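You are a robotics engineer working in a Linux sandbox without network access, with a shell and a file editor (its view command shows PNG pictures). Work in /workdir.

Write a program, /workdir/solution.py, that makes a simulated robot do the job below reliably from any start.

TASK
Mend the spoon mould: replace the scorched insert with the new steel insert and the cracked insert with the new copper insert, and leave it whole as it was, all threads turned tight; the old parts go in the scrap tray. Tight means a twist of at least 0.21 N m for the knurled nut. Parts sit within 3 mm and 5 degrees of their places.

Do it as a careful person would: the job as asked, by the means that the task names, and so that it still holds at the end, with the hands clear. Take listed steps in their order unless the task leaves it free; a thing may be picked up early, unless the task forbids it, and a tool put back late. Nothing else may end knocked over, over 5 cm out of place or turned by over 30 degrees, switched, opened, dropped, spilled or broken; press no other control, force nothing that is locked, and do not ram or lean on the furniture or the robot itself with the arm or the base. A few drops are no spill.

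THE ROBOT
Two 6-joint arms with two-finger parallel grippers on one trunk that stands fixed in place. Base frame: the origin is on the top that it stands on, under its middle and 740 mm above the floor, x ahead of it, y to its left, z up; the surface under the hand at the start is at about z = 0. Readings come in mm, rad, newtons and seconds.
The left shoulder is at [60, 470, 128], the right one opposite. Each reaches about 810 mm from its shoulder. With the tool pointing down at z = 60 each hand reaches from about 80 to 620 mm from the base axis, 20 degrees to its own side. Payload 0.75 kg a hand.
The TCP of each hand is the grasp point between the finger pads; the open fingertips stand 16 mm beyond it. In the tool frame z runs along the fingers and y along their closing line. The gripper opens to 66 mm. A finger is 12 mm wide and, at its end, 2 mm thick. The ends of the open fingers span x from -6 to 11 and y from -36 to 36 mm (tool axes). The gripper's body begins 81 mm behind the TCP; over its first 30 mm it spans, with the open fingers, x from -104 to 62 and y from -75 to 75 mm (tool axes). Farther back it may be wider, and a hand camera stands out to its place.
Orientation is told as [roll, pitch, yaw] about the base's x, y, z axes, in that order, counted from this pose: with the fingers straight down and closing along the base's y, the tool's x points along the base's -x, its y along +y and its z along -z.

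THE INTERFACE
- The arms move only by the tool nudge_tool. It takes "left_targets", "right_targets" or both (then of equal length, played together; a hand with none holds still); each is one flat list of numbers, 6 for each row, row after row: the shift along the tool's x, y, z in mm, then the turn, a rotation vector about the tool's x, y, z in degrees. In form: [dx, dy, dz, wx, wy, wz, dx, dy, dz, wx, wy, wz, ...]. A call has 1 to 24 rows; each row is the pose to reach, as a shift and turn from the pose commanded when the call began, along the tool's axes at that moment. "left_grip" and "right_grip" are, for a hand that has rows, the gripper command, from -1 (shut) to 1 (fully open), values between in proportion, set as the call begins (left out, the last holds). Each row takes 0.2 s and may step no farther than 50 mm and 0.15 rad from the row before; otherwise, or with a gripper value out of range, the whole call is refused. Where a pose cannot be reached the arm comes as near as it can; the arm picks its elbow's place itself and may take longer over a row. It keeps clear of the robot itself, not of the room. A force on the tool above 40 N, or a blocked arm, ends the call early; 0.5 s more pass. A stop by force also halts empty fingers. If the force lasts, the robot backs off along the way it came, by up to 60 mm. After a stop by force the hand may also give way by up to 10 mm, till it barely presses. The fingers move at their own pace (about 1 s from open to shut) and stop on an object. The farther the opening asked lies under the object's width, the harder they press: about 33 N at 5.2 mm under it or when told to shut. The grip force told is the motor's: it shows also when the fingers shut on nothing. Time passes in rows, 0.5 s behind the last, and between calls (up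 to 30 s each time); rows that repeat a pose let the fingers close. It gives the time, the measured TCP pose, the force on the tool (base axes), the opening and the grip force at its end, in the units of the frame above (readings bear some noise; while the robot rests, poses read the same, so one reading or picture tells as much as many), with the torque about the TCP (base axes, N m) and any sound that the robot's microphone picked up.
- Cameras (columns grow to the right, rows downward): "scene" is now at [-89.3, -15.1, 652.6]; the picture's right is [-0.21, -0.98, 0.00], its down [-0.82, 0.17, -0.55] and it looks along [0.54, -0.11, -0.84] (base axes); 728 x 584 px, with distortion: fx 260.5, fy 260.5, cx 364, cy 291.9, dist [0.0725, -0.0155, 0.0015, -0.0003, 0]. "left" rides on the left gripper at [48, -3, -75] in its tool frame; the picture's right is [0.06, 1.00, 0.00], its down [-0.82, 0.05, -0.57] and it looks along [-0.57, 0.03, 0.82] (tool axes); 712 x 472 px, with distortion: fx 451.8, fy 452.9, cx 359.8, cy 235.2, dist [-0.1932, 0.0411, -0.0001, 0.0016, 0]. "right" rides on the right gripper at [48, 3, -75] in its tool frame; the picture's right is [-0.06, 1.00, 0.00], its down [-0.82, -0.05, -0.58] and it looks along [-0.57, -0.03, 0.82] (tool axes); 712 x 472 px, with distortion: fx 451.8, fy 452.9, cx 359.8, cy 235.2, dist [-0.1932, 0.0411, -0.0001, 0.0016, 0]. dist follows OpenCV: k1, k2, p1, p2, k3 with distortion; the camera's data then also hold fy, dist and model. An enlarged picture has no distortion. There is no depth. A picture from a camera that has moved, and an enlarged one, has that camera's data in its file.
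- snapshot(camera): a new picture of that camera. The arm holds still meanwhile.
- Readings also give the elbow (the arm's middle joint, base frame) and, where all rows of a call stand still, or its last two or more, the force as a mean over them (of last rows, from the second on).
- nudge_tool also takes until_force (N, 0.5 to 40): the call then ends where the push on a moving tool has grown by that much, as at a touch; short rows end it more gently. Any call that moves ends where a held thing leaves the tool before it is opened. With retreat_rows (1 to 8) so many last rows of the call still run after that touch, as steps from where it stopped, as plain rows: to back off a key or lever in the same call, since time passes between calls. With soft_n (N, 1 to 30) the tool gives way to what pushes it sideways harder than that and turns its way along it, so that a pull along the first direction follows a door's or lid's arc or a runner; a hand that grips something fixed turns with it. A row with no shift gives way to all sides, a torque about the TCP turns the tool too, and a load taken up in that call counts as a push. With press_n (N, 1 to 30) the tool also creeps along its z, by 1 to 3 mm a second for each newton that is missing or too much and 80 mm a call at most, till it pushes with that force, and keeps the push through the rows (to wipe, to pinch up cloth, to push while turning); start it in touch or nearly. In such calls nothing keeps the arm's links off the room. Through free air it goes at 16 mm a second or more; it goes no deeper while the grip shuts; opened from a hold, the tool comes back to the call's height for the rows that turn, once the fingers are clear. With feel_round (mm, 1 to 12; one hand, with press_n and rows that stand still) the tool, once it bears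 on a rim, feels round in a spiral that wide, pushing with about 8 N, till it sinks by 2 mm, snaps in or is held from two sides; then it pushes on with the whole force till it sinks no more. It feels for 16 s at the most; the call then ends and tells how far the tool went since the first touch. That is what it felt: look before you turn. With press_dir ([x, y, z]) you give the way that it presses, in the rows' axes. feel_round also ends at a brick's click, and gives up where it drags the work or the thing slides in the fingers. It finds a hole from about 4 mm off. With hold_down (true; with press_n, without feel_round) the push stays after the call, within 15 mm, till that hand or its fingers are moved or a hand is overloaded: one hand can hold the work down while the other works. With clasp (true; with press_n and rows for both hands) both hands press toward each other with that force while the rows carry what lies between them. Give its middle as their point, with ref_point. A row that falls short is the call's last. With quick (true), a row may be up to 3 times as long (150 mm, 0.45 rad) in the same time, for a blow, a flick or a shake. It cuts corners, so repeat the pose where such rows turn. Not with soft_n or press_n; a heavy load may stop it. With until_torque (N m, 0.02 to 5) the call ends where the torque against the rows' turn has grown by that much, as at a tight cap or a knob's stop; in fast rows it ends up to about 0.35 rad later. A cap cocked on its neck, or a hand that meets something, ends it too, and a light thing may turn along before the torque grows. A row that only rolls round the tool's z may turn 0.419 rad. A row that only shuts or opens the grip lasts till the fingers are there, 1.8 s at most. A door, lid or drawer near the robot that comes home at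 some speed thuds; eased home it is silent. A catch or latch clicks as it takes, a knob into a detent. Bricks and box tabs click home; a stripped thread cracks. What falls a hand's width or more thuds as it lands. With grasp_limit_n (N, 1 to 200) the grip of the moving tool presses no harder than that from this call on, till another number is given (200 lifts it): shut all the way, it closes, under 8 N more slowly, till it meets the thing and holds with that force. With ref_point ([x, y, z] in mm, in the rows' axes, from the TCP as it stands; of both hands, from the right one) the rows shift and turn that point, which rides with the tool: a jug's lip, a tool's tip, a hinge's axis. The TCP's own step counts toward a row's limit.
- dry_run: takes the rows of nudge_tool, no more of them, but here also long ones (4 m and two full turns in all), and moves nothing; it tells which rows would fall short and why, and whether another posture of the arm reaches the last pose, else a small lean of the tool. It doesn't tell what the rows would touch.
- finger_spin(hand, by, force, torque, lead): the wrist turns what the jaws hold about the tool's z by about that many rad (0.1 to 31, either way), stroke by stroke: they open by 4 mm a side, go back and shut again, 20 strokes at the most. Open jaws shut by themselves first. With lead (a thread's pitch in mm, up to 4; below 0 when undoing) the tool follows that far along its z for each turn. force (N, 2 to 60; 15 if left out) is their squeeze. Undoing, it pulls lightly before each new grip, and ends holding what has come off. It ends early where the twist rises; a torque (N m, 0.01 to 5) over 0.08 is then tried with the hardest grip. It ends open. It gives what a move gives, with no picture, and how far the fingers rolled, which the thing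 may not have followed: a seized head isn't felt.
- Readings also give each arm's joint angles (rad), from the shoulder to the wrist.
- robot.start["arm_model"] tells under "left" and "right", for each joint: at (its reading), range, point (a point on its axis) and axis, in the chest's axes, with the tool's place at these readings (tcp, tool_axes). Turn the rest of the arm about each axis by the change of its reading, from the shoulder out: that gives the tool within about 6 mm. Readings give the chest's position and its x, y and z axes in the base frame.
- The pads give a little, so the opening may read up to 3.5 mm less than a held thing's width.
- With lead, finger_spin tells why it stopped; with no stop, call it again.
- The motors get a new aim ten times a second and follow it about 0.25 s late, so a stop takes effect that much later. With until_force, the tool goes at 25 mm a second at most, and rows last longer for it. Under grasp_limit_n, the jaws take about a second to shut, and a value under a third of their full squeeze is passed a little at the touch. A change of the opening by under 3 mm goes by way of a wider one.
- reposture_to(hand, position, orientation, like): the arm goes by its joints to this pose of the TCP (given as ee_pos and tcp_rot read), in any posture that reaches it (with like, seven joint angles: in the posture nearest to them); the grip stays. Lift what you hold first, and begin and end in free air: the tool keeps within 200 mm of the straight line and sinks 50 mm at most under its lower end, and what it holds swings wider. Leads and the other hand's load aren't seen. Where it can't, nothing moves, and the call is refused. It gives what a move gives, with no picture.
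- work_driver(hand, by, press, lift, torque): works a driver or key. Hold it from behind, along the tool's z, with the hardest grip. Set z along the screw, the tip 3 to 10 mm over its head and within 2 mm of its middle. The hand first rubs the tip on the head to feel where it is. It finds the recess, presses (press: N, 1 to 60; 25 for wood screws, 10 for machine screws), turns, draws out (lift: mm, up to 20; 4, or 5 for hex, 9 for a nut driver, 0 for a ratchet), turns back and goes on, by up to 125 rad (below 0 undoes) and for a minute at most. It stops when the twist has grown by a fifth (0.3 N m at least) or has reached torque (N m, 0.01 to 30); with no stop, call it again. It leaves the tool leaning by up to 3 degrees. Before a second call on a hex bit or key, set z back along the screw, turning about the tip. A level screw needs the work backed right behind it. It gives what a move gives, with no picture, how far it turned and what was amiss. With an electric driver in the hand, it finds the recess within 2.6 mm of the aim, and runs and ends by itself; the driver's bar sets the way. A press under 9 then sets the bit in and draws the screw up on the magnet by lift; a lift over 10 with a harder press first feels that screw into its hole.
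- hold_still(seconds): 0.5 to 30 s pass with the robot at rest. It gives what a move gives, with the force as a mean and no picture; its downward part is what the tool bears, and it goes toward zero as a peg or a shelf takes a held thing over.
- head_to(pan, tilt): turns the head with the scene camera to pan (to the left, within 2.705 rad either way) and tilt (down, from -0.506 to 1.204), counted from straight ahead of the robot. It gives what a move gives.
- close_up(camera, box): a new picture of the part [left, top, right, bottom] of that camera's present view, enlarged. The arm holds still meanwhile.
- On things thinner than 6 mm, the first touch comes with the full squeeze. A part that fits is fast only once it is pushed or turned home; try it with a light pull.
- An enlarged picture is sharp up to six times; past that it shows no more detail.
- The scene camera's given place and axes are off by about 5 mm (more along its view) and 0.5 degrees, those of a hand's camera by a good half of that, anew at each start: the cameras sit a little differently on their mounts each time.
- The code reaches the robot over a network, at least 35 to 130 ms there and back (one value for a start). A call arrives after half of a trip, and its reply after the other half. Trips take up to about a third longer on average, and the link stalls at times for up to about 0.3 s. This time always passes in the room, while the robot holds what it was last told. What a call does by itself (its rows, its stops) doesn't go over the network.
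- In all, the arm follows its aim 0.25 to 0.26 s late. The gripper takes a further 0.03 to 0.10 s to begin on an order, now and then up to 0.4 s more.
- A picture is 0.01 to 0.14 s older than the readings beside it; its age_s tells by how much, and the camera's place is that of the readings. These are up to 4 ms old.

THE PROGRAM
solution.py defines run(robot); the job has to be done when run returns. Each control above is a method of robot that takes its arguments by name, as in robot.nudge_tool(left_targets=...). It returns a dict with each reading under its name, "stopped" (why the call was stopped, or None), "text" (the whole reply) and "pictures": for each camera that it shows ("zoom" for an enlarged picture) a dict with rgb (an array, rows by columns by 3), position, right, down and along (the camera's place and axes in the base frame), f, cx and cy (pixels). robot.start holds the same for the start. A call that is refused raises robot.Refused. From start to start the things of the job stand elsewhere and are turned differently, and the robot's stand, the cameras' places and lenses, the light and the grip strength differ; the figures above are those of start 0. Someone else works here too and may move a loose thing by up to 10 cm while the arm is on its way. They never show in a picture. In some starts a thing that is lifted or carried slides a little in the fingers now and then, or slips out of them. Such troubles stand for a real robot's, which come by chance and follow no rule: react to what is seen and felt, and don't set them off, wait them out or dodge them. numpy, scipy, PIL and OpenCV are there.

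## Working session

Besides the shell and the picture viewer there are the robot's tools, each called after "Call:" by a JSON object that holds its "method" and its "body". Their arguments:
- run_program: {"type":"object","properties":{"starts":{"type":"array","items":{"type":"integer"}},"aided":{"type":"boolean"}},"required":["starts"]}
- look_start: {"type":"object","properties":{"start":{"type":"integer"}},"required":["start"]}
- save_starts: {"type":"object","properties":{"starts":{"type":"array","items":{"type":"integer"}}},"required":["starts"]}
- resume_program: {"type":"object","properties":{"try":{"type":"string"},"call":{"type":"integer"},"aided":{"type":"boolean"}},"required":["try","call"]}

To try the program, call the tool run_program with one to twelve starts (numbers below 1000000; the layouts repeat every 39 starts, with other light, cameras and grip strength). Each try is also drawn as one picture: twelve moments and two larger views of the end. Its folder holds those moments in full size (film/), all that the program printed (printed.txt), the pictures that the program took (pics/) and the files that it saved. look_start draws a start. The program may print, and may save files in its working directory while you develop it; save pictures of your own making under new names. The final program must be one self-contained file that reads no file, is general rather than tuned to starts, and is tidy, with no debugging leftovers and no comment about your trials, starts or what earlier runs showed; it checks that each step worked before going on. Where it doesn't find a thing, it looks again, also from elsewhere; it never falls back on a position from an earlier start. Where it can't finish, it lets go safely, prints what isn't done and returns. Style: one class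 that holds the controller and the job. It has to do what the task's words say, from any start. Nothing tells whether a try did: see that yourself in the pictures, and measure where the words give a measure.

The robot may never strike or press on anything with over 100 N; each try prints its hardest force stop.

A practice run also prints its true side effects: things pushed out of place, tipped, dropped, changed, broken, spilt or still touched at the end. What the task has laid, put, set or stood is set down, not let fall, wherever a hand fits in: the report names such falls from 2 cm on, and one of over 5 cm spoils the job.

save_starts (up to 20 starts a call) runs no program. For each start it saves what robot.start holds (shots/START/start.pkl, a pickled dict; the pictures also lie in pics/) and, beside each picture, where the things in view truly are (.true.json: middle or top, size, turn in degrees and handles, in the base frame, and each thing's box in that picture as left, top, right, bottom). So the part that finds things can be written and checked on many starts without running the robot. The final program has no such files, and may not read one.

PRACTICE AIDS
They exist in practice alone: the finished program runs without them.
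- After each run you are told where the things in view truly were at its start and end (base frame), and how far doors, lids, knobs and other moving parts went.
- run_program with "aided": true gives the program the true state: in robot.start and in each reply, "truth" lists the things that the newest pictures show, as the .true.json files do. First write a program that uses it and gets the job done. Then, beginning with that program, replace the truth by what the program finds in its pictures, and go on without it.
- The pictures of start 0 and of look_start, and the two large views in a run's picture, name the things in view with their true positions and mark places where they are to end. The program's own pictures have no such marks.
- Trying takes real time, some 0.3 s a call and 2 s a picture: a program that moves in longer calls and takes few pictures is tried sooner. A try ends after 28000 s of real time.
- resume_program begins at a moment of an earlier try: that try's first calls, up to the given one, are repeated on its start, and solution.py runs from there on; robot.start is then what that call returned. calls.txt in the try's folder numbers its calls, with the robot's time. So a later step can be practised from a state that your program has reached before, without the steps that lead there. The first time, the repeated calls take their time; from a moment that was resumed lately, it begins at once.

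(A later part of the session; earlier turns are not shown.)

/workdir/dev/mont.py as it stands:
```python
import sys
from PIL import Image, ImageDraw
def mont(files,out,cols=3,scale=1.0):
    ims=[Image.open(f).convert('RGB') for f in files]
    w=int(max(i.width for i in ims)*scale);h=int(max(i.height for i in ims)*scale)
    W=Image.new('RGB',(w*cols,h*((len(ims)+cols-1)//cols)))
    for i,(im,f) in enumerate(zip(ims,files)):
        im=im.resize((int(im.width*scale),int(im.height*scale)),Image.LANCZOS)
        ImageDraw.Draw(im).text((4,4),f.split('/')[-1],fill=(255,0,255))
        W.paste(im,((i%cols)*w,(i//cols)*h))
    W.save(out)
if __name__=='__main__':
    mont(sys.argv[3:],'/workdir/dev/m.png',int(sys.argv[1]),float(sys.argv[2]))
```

View /workdir/start0/pics/000_scene.png

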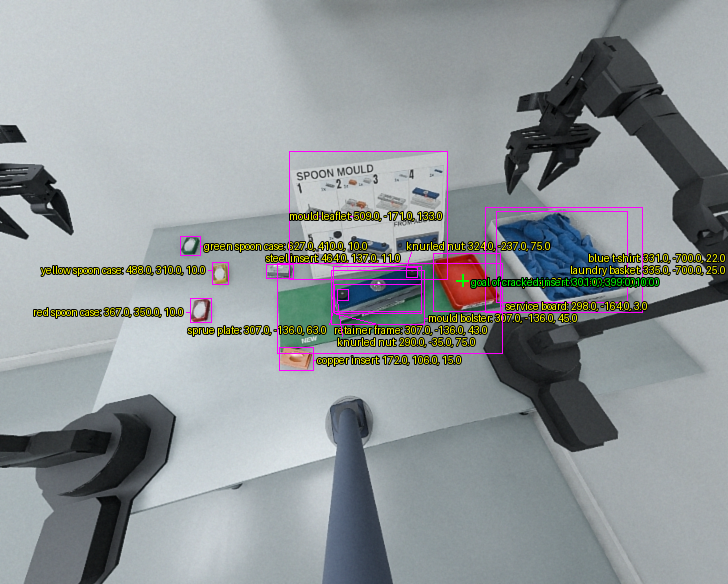

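```bash
cd /workdir; ls runs/009_start6/pics | grep png | tr '\n' ' '; cat runs/009_start6/printed.txt | cut -c1-220; cat solution.py | tail -60
```

```text
157_scene.png 161_right.png 165_right.png 167_right.png 168_zoom.png 169_zoom.png 170_zoom.png 174_right.png 177_right.png 181_right.png 185_right.png 188_right.png 191_right.png 194_right.png 197_right.png 200_right.png 203_right.png 204_zoom.png 209_right.png 213_right.png 215_right.png 216_zoom.png 217_zoom.png 218_zoom.png 220_right.png 223_right.png 225_right.png 227_right.png 229_right.png 232_right.png 241_right.png 2 go [ 145 -150  125] true [ 147.  -147.6  128.4] 200.8 [143.4, -150.2, 132.9] [ 2.6 -2.9 87.9] F [4.5, 12.9, -5.9] T [-0.03, 0.1, 0.03] w 55.8 33.0 None
4 go [ 145 -150   35] true [ 145.3 -149.6   34.5] 203.0 [141.7, -152.2, 39.0] [ 3.2 -2.9 88. ] F [-0.9, 0.4, -0.5] T [-0.29, 0.04, 0.01] w 55.8 33.3 None
[('steel insert', [294.0, 52.0, 17.0], 159.0, 0, [6.0, 29.0]), ('copper insert', [344.0, 148.0, 17.0], 114.0, 0, [6.0, 29.0]), ('retainer frame', [266.0, -150.0, 43.0], -90.0, 0, [35.0, 51.0]), ('sprue plate', [145.0, -1
6 go [ 145 -150    8] true [ 145.6 -149.4   19.1] 204.9 [142.0, -152.0, 23.6] [ 3.3 -3.  87.7] F [-0.5, -2.6, -3.6] T [0.53, -0.03, -0.03] w 55.8 32.6 stopped in row 7 (right hand): the force on the tool changed by as mu
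7 grip 205.9 [141.4, -153.2, 23.6] [ 3.4 -2.6 87.8] F [-0.9, -4.0, -1.2] T [0.22, -0.12, 0.03] w 66.0 0.2 None
8 go [ 145 -150   55] true [ 144.3 -153.4   45.5] 207.4 [140.7, -156.0, 50.0] [ 3.9 -1.2 87.8] F [1.0, 1.3, -7.7] T [0.29, -0.04, -0.03] w 66.0 0.0 None
[('steel insert', [294.0, 52.0, 17.0], 159.0, 0, [6.0, 29.0]), ('copper insert', [344.0, 148.0, 17.0], 114.0, 0, [6.0, 29.0]), ('retainer frame', [266.0, -150.0, 43.0], -90.0, 0, [35.0, 51.0]), ('sprue plate', [145.0, -1
10 go [ 145 -210  120] true [ 145.2 -205.3  124.1] 208.8 [141.6, -207.9, 128.6] [ 3.7 -2.2 87.7] F [3.6, 10.4, -0.1] T [0.2, -0.02, -0.05] w 66.0 0.0 None
[('steel insert', [294.0, 52.0, 17.0], 159.0, 0, [6.0, 29.0]), ('copper insert', [344.0, 148.0, 17.0], 114.0, 0, [6.0, 29.0]), ('retainer frame', [266.0, -150.0, 43.0], -90.0, 0, [35.0, 51.0]), ('sprue plate', [145.0, -1
16 go [ 227. -149.  125.] true [ 227.7 -150.5  125.2] 213.2 [224.1, -153.1, 129.7] [ 2.5  3.5 -2.5] F [-3.7, -8.8, -1.2] T [-0.13, 0.11, 0.03] w 66.0 0.1 None
look 0.68 true [ 230.6 -151.7  127.8] [-0.3  1.1 -0.8] dp [ 6.5  1.4 -1.9] [-2.85 -2.35  1.79]
19 go [ 267. -189.  125.] true [ 267.9 -187.9  124.4] 217.6 [261.4, -189.3, 126.3] [ 2.5 -2.6 88.5] F [6.2, 9.4, -0.6] T [0.2, -0.1, -0.04] w 66.0 0.1 None
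look 0.87 true [ 267.9 -188.3  123.7] [ 0.1  0.2 90.6] dp [ 6.5  1.  -2.6] [-2.83 -2.35  1.98]
23 go [ 267. -149.   85.] true [ 266.7 -146.5   84.5] 220.3 [260.2, -147.5, 87.1] [ 2.4 -2.9 88.1] F [-4.3, -5.7, 0.2] T [0.15, -0.19, -0.03] w 66.0 0.0 None
look 0.75 true [ 266.3 -146.1   83. ] [ 0.7 -0.5 90.6] dp [ 6.1  1.4 -4.1] [-2.48 -1.69  2.5 ]
27 go [ 267. -149.   55.] true [ 267.2 -148.7   53.7] 223.4 [261.1, -150.1, 57.8] [ 1.7 -2.3 87.2] F [-0.1, -2.3, 2.9] T [0.24, -0.15, 0.01] w 66.0 0.0 None
look 0.81 true [ 265.8 -148.3   53.9] [-0.2  0.1 90. ] dp [ 4.7  1.8 -3.9] [-2.47 -1.84  2.73]
29 grip 225.1 [262.4, -150.6, 57.6] [ 1.5 -2.4 87.3] F [2.2, 1.6, 3.0] T [0.2, 0.03, 0.07] w 55.8 32.8 None
32 go [ 267. -149.   63.] true [ 268.6 -149.2   57.7] 227.1 [262.5, -150.6, 61.8] [ 1.9 -1.8 87.5] F [10.0, 9.8, -13.8] T [0.5, -0.39, 0.05] w 55.8 32.6 None
[('steel insert', [294.0, 52.0, 17.0], 159.0, 0, [6.0, 29.0]), ('copper insert', [344.0, 148.0, 17.0], 114.0, 0, [6.0, 29.0]), ('retainer frame', [266.0, -150.0, 47.0], -90.0, 0, [38.0, 56.0]), ('sprue plate', [145.0, -1
35 go [ 267. -149.   71.] true [ 268.1 -149.5   72.2] 229.4 [262.0, -150.9, 76.3] [ 1.8 -2.4 87.5] F [16.8, 17.0, -12.6] T [0.19, -0.28, 0.11] w 55.8 32.7 None
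[('steel insert', [294.0, 52.0, 17.0], 159.0, 0, [6.0, 29.0]), ('copper insert', [344.0, 148.0, 17.0], 114.0, 0, [6.0, 29.0]), ('retainer frame', [266.0, -150.0, 61.0], -90.0, 1, [52.0, 70.0]), ('sprue plate', [145.0, -1
38 go [ 267. -149.   85.] true [ 267.9 -150.1   86.1] 231.4 [261.8, -151.5, 90.2] [ 1.9 -2.2 87.5] F [15.0, 11.3, -17.0] T [0.58, -0.25, 0.23] w 55.8 32.9 None
[('steel insert', [294.0, 52.0, 17.0], 159.0, 0, [6.0, 29.0]), ('copper insert', [344.0, 148.0, 17.0], 114.0, 0, [6.0, 29.0]), ('retainer frame', [265.0, -150.0, 75.0], -90.0, 1, [65.0, 85.0]), ('sprue plate', [145.0, -1
41 go [ 267. -149.  100.] true [ 267.1 -150.4   99.8] 233.3 [261.0, -151.8, 103.9] [ 1.4 -2.1 87.4] F [13.1, 7.7, -15.4] T [0.36, -0.49, 0.18] w 55.8 32.5 None
[('steel insert', [294.0, 52.0, 17.0], 159.0, 0, [6.0, 29.0]), ('copper insert', [343.0, 147.0, 17.0], 114.0, 0, [6.0, 29.0]), ('retainer frame', [265.0, -151.0, 89.0], -90.0, 2, [77.0, 101.0]), ('sprue plate', [145.0, -
44 go [ 267. -149.  115.] true [ 265.3 -150.9  114.9] 235.7 [259.2, -152.3, 119.0] [ 2.4 -1.9 87.4] F [4.7, -1.3, -13.0] T [0.05, -0.13, 0.48] w 55.8 32.9 None
[('steel insert', [294.0, 52.0, 17.0], 159.0, 0, [6.0, 29.0]), ('copper insert', [343.0, 147.0, 17.0], 114.0, 0, [6.0, 29.0]), ('retainer frame', [263.0, -151.0, 104.0], -89.0, 8, [79.0, 129.0]), ('sprue plate', [145.0, 
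47 go [  50 -200  125] true [ 204.3 -163.3  127.5] 237.3 [198.2, -164.7, 131.6] [-0.8 -3.7 91.3] F [-3.5, -9.5, -4.6] T [-0.12, 0.21, -0.04] w 55.8 33.5 stopped in row 5 (right hand): the arm was blocked (hand on somethi
49 go [  50 -200   35] true [  50.2 -201.1   32.3] 240.0 [44.1, -202.5, 36.4] [ 1.7 -2.2 87.3] F [1.1, 4.1, 1.4] T [-0.46, 0.0, 0.09] w 55.8 33.1 None
[('steel insert', [294.0, 52.0, 17.0], 159.0, 0, [6.0, 29.0]), ('copper insert', [343.0, 147.0, 17.0], 114.0, 0, [6.0, 29.0]), ('retainer frame', [49.0, -212.0, 16.0], -90.0, 4, [0.0, 31.0]), ('sprue plate', [145.0, -149
51 go [  50 -200    8] true [  48.7 -200.3   24.7] 241.7 [42.6, -201.7, 28.8] [ 1.7 -2.8 87.1] F [1.7, 3.1, -2.9] T [0.49, 0.13, -0.05] w 55.8 33.1 stopped in row 5 (right hand): the force on the tool changed by as much 
52 grip 242.7 [42.4, -204.2, 28.7] [ 1.7 -2.1 87.1] F [1.7, -4.0, -2.0] T [0.25, 0.04, 0.01] w 66.0 0.0 None
53 go [  50 -200   55] true [  49.5 -202.7   48.4] 244.0 [43.4, -204.1, 52.5] [ 1.7 -0.9 87.2] F [-2.0, 1.5, -8.6] T [0.23, -0.01, -0.01] w 66.0 0.1 None
[('steel insert', [294.0, 52.0, 17.0], 159.0, 0, [6.0, 29.0]), ('copper insert', [343.0, 147.0, 17.0], 114.0, 0, [6.0, 29.0]), ('retainer frame', [47.0, -212.0, 8.0], -90.0, 0, [0.0, 16.0]), ('sprue plate', [145.0, -149.
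55 go [  50 -260  120] true [  51.5 -256.7  122. ] 245.4 [45.4, -258.1, 126.1] [ 1.9 -1.7 87. ] F [0.7, 7.9, -1.4] T [0.2, 0.08, -0.04] w 66.0 0.0 None
[('steel insert', [294.0, 52.0, 17.0], 159.0, 0, [6.0, 29.0]), ('copper insert', [343.0, 147.0, 17.0], 114.0, 0, [6.0, 29.0]), ('retainer frame', [47.0, -212.0, 8.0], -90.0, 0, [0.0, 16.0]), ('sprue plate', [145.0, -149.
60 go [ 227. -149.  135.] true [ 223.8 -152.   139.2] 249.0 [217.7, -153.4, 143.3] [ 3.2  2.  -1.8] F [-4.7, -8.2, -2.4] T [0.18, -0.16, 0.0] w 66.0 0.1 None
[('steel insert', [294.0, 52.0, 17.0], 159.0, 0, [6.0, 29.0]), ('copper insert', [343.0, 147.0, 17.0], 114.0, 0, [6.0, 29.0]), ('retainer frame', [47.0, -212.0, 8.0], -90.0, 0, [0.0, 16.0]), ('sprue plate', [145.0, -149.
62 go [227. -89. 115.] true [228.4 -91.8 115.5] 250.2 [222.3, -93.2, 119.6] [ 2.1  2.1 -2.9] F [-5.1, -9.7, -1.5] T [-0.06, 0.14, 0.01] w 66.0 0.0 None
[('steel insert', [294.0, 52.0, 17.0], 159.0, 0, [6.0, 29.0]), ('copper insert', [343.0, 147.0, 17.0], 114.0, 0, [6.0, 29.0]), ('retainer frame', [47.0, -212.0, 8.0], -90.0, 0, [0.0, 16.0]), ('sprue plate', [145.0, -149.
64 go [ 227. -209.  115.] true [ 228.  -201.9  107.9] 251.7 [221.9, -203.3, 112.0] [ 1.4  2.2 -2.6] F [6.5, 9.6, -0.1] T [-0.21, 0.07, 0.02] w 66.0 0.0 None
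[('steel insert', [294.0, 52.0, 17.0], 159.0, 0, [6.0, 29.0]), ('copper insert', [343.0, 147.0, 17.0], 114.0, 0, [6.0, 29.0]), ('retainer frame', [47.0, -212.0, 8.0], -90.0, 0, [0.0, 16.0]), ('sprue plate', [145.0, -149.
66 go [ 267. -239.  125.] true [ 265.8 -241.6  123.1] 255.1 [259.7, -243.0, 127.2] [ 2.1 -2.9 87.2] F [3.3, 3.8, -4.8] T [0.15, -0.24, -0.04] w 66.0 0.0 None
[('steel insert', [294.0, 52.0, 17.0], 159.0, 0, [6.0, 29.0]), ('copper insert', [343.0, 147.0, 17.0], 114.0, 0, [6.0, 29.0]), ('retainer frame', [47.0, -212.0, 8.0], -90.0, 0, [0.0, 16.0]), ('sprue plate', [145.0, -149.
68 go [ 267. -149.  125.] true [ 266.1 -152.4  133.4] 256.5 [260.0, -153.8, 137.5] [ 0.9 -3.5 87.8] F [-6.1, -8.7, -2.1] T [0.18, -0.09, -0.01] w 66.0 0.1 None
[('steel insert', [294.0, 52.0, 17.0], 159.0, 0, [6.0, 29.0]), ('copper insert', [343.0, 147.0, 17.0], 114.0, 0, [6.0, 29.0]), ('retainer frame', [47.0, -212.0, 8.0], -90.0, 0, [0.0, 16.0]), ('sprue plate', [145.0, -149.
71 go [267. -79. 125.] true [265.8 -91.4 126.9] 262.5 [259.7, -92.8, 131.0] [  -2.7    1.2 -124.8] F [-6.0, -10.8, -3.3] T [0.27, -0.07, -0.07] w 66.0 0.1 None
[('steel insert', [294.0, 52.0, 17.0], 159.0, 0, [6.0, 29.0]), ('copper insert', [343.0, 147.0, 17.0], 114.0, 0, [6.0, 29.0]), ('retainer frame', [47.0, -212.0, 8.0], -90.0, 0, [0.0, 16.0]), ('sprue plate', [145.0, -149.
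79 go [ 237. -179.  125.] true [257.8 -87.1 125.5] 267.9 [251.7, -88.5, 129.6] [  -0.9    1.3 -122.1] F [3.0, 4.1, 3.5] T [-0.23, 0.17, -0.03] w 66.0 0.2 None
[('steel insert', [294.0, 52.0, 17.0], 159.0, 0, [6.0, 29.0]), ('copper insert', [343.0, 147.0, 17.0], 114.0, 0, [6.0, 29.0]), ('retainer frame', [47.0, -212.0, 8.0], -90.0, 0, [0.0, 16.0]), ('sprue plate', [145.0, -149.
    def true(s,h):
        p,R=s.pose(h);return pose(p+s.dp[h],s.dR[h]@R)
    def look(s,h,shape,M,sig=(3,3,3,2,2,2),upd=True):
        v=View(s.call('snapshot',camera=h)['pictures'][h]);fmask(v,s.cam[h],s.last[h+'_width']);edges(v)
        T,sc,sd=fit(v,shape,inv(s.true(h)@s.cam[h])@M,inv(s.cam[h]),sig)
        W=M@inv(T)@inv(s.cam[h]);p,R=s.pose(h)
        print('look',round(sc,2),'true',W[:3,3].round(1),np.degrees(R2rpy(W[:3,:3])).round(1),'dp',(W[:3,3]-p).round(1),np.degrees(Rot.from_matrix(W[:3,:3]@R.T).as_rotvec()).round(2))
        if upd: s.dp[h]=W[:3,3]-p;s.dR[h]=W[:3,:3]@R.T
    def go(s,h,p,R=None,n=3,**k):
        if R is None: R=s.true(h)[:3,:3]
        for i in range(n):
            r=s.move(h,np.array(p)-s.dp[h],s.dR[h].T@R,**k)
            if r['stopped']: break
        s.show(h,f'go {np.round(p,1)} true {s.true(h)[:3,3].round(1)}')
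    def grip(s,h,w,**k):
        s.call('nudge_tool',**{h+'_targets':[0]*6,h+'_grip':float(w/33-1)},**k);s.show(h,'grip')
    def roll(s,h,ang,step=0.41,pre=0,post=0,dz=0,**k):
        n=int(np.ceil(abs(ang)/step));rows=[]
        for i in [0]*pre+list(range(1,n+1))+[n]*post: rows+=[0,0,float(dz*i/n),0,0,float(np.degrees(ang)*i/n)]
        t=s.last['clock'];r=s.call('nudge_tool',**{h+'_targets':rows},**k)
        s.show(h,f"roll {ang:.2f} n={n} sim {s.last['clock']-t:.1f} real {s.dt:.1f} q7={s.last[h+'_joint angles'][6]}");return r
    def q7(s,h): return s.last[h+'_joint angles'][6]*(1 if h=='right' else -1)
    def zoom(s,p,half=70):
        v=View(s.scene);uv=v.proj(app(inv(v.T),np.array(p,float)));k=half*v.f/np.linalg.norm(v.T[:3,3]-p)
        return s.call('close_up',camera='scene',box=[int(uv[0]-k*1.25),int(uv[1]-k),int(uv[0]+k*1.25),int(uv[1]+k)])
    def unroll(s,h,yaw):
        q=s.q7(h);cur=np.degrees(s.last[h+'_tcp_rot'][2]);d=(cur-yaw+180)%360-180;d=np.radians(d)
        if q+d>3: d-=2*np.pi
        if q+d<-3: d+=2*np.pi
        s.roll(h,d)
def run(robot):
    cam={h:mount(h) for h in ('left','right')};cam['right'][:3,3]+=[-1.8,.7,.6];cam['left'][:3,3]+=[.9,-.8,1.2]
    x=Y(robot,cam);h='right'
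    x.dp[h]=np.array([3.6,2.6,-4.5]);x.dR[h]=Rot.from_rotvec(np.radians([-2.7,-3.4,2.2])).as_matrix()
    x.scene=x.call('snapshot',camera='scene')['pictures']['scene']
    M=pose([267,-149,6],rz(-90))
    def snap():
        r=x.call('snapshot',camera=h);print([(t['name'],t['centre'],t['yaw'],t['tilt'],t['foot_top_z']) for t in r['truth'] if t['name'][-5:] in('plate','frame','nsert')])
    def setdown(p,z):
        x.go(h,[p[0],p[1],125],down(90),n=1);x.go(h,[p[0],p[1],z+15],down(90),n=2);snap();x.go(h,[p[0],p[1],z-12],n=1,step=4,until_force=6);x.grip(h,66);x.go(h,[p[0],p[1],z+35],n=1,step=8)
        snap();x.go(h,[p[0],p[1]-60,120],n=1);snap()
    try:
        setdown([145,-150],20)
        c=app(M,np.array([0,0,49.]))
        P=Shape();P.box(250,90,0,20);P.box(180,60,20,29);P.box(240,56,29,45)
        for s in (-102,102): P.cyl(4,45,79,s)
        x.zoom(c,125);x.zoom(c+[0,60,0],62);x.zoom(c+[0,-60,0],62)
        x.go(h,c+[-40,0,70],down(0),n=2);x.look(h,P,M)
        x.go(h,c+[0,-40,70],down(90),n=2);x.look(h,P,M)
        x.go(h,c+[0,0,30],down(90));x.look(h,P,M)
        x.go(h,c,down(90),step=8);x.look(h,P,M,upd=False)
        x.grip(h,0);x.call('snapshot',camera=h)
        for dz in (8,16,30,45,60):
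            x.go(h,c+[0,0,dz],down(90),n=2,step=5);snap()
        x.zoom(c,130)
        setdown([50,-200],20)
        x.zoom(c,125);x.zoom(c+[0,60,0],62);x.zoom(c+[0,-60,0],62)
        for d,yaw in (([-40,0,80],0),([-40,60,60],0),([-40,-60,60],0),([0,-90,70],90),([0,0,70],90),([0,70,70],-90),([-30,-30,70],45)):
            x.go(h,c+d,down(yaw),n=1);snap()
    finally: x.save()
```

```bash
cd /workdir; P=runs/009_start6/pics; python3 dev/mont.py 2 1 $P/216_zoom.png $P/217_zoom.png $P/218_zoom.png $P/220_right.png; cp dev/m.png dev/m1.png; python3 dev/mont.py 2 1 $P/223_right.png $P/225_right.png $P/227_right.png $P/229_right.png $P/232_right.png $P/241_right.png
```

```text
(no output)
```

View /workdir/dev/m1.png

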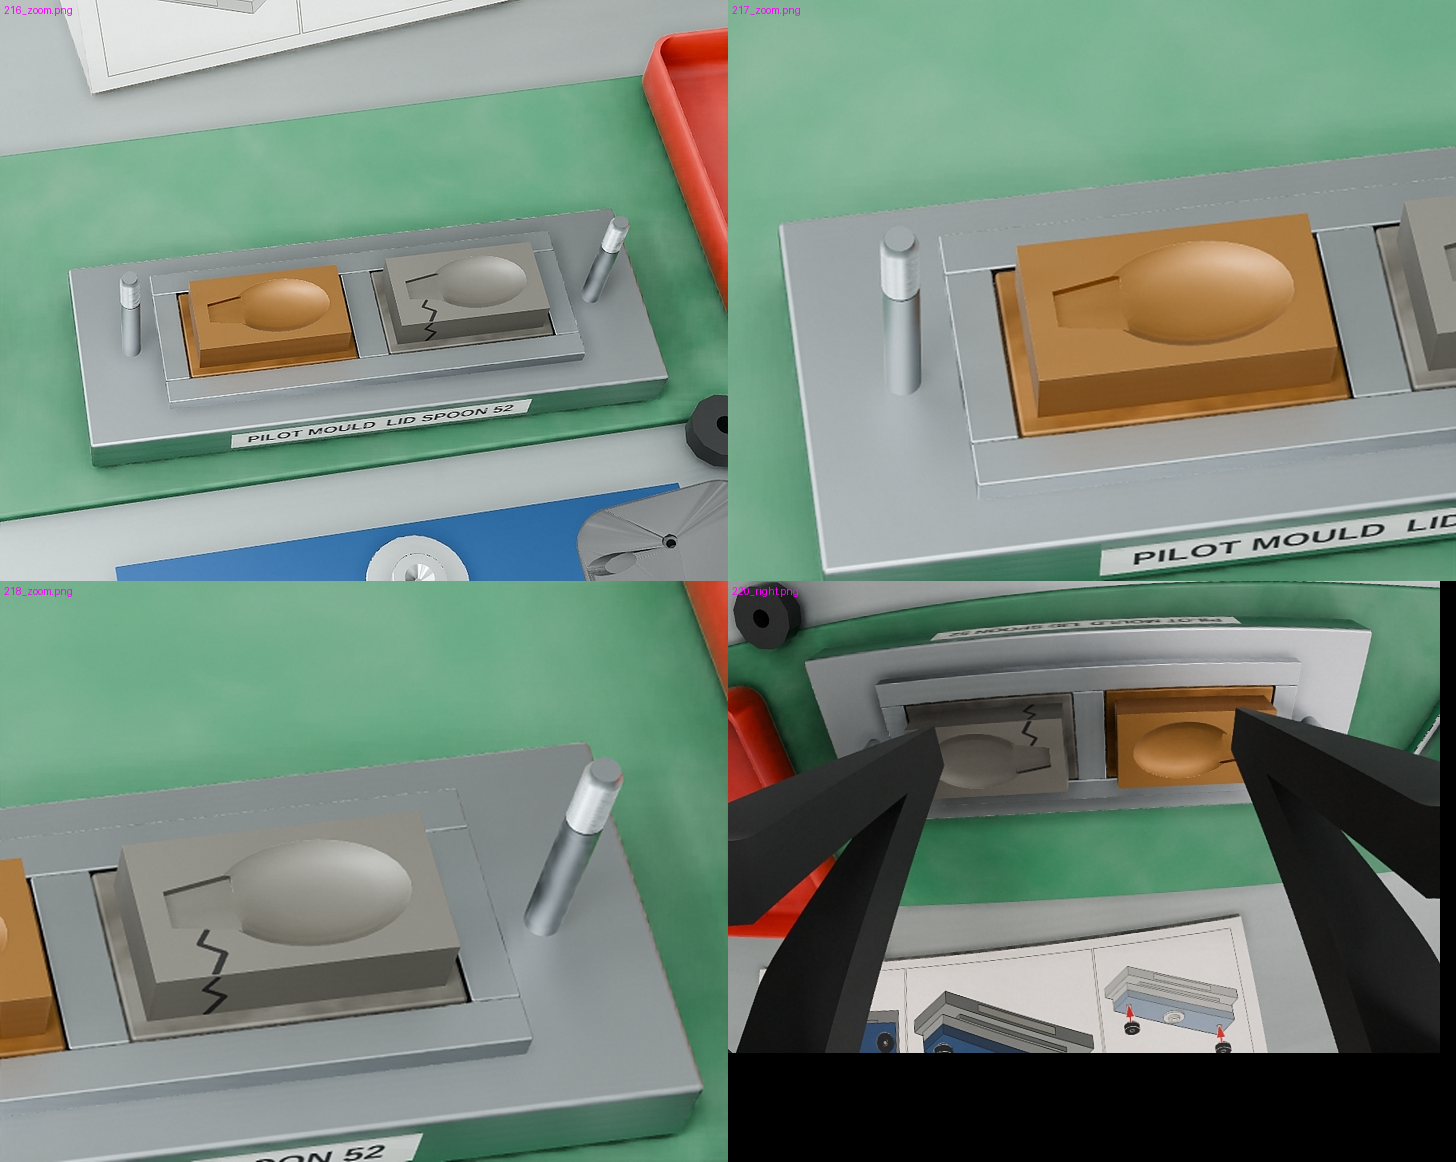

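View /workdir/dev/m.png

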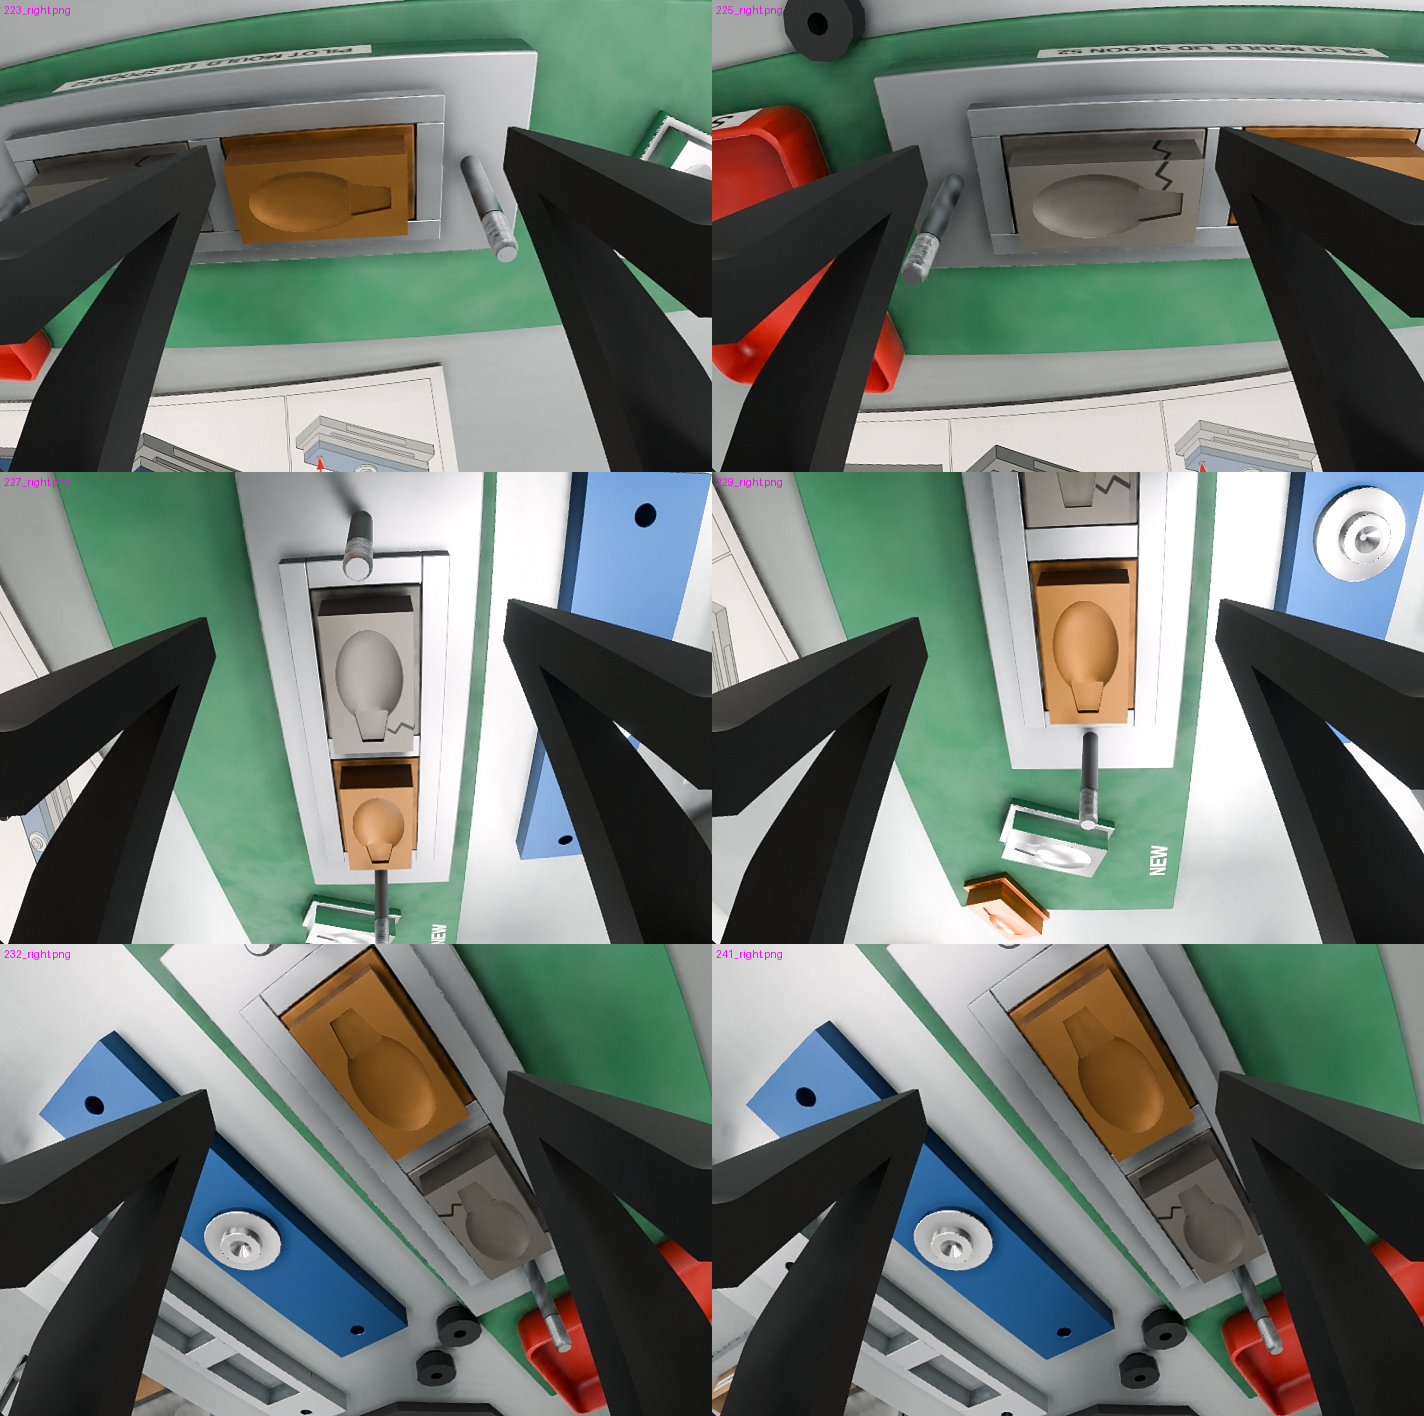

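```bash
cd /workdir; P=runs/009_start6/pics; python3 dev/mont.py 2 1 $P/169_zoom.png $P/170_zoom.png $P/177_right.png $P/188_right.png; cp dev/m.png dev/m1.png; python3 dev/mont.py 2 1 $P/197_right.png $P/200_right.png $P/203_right.png $P/204_zoom.png $P/213_right.png $P/215_right.png
```

```text
(no output)
```

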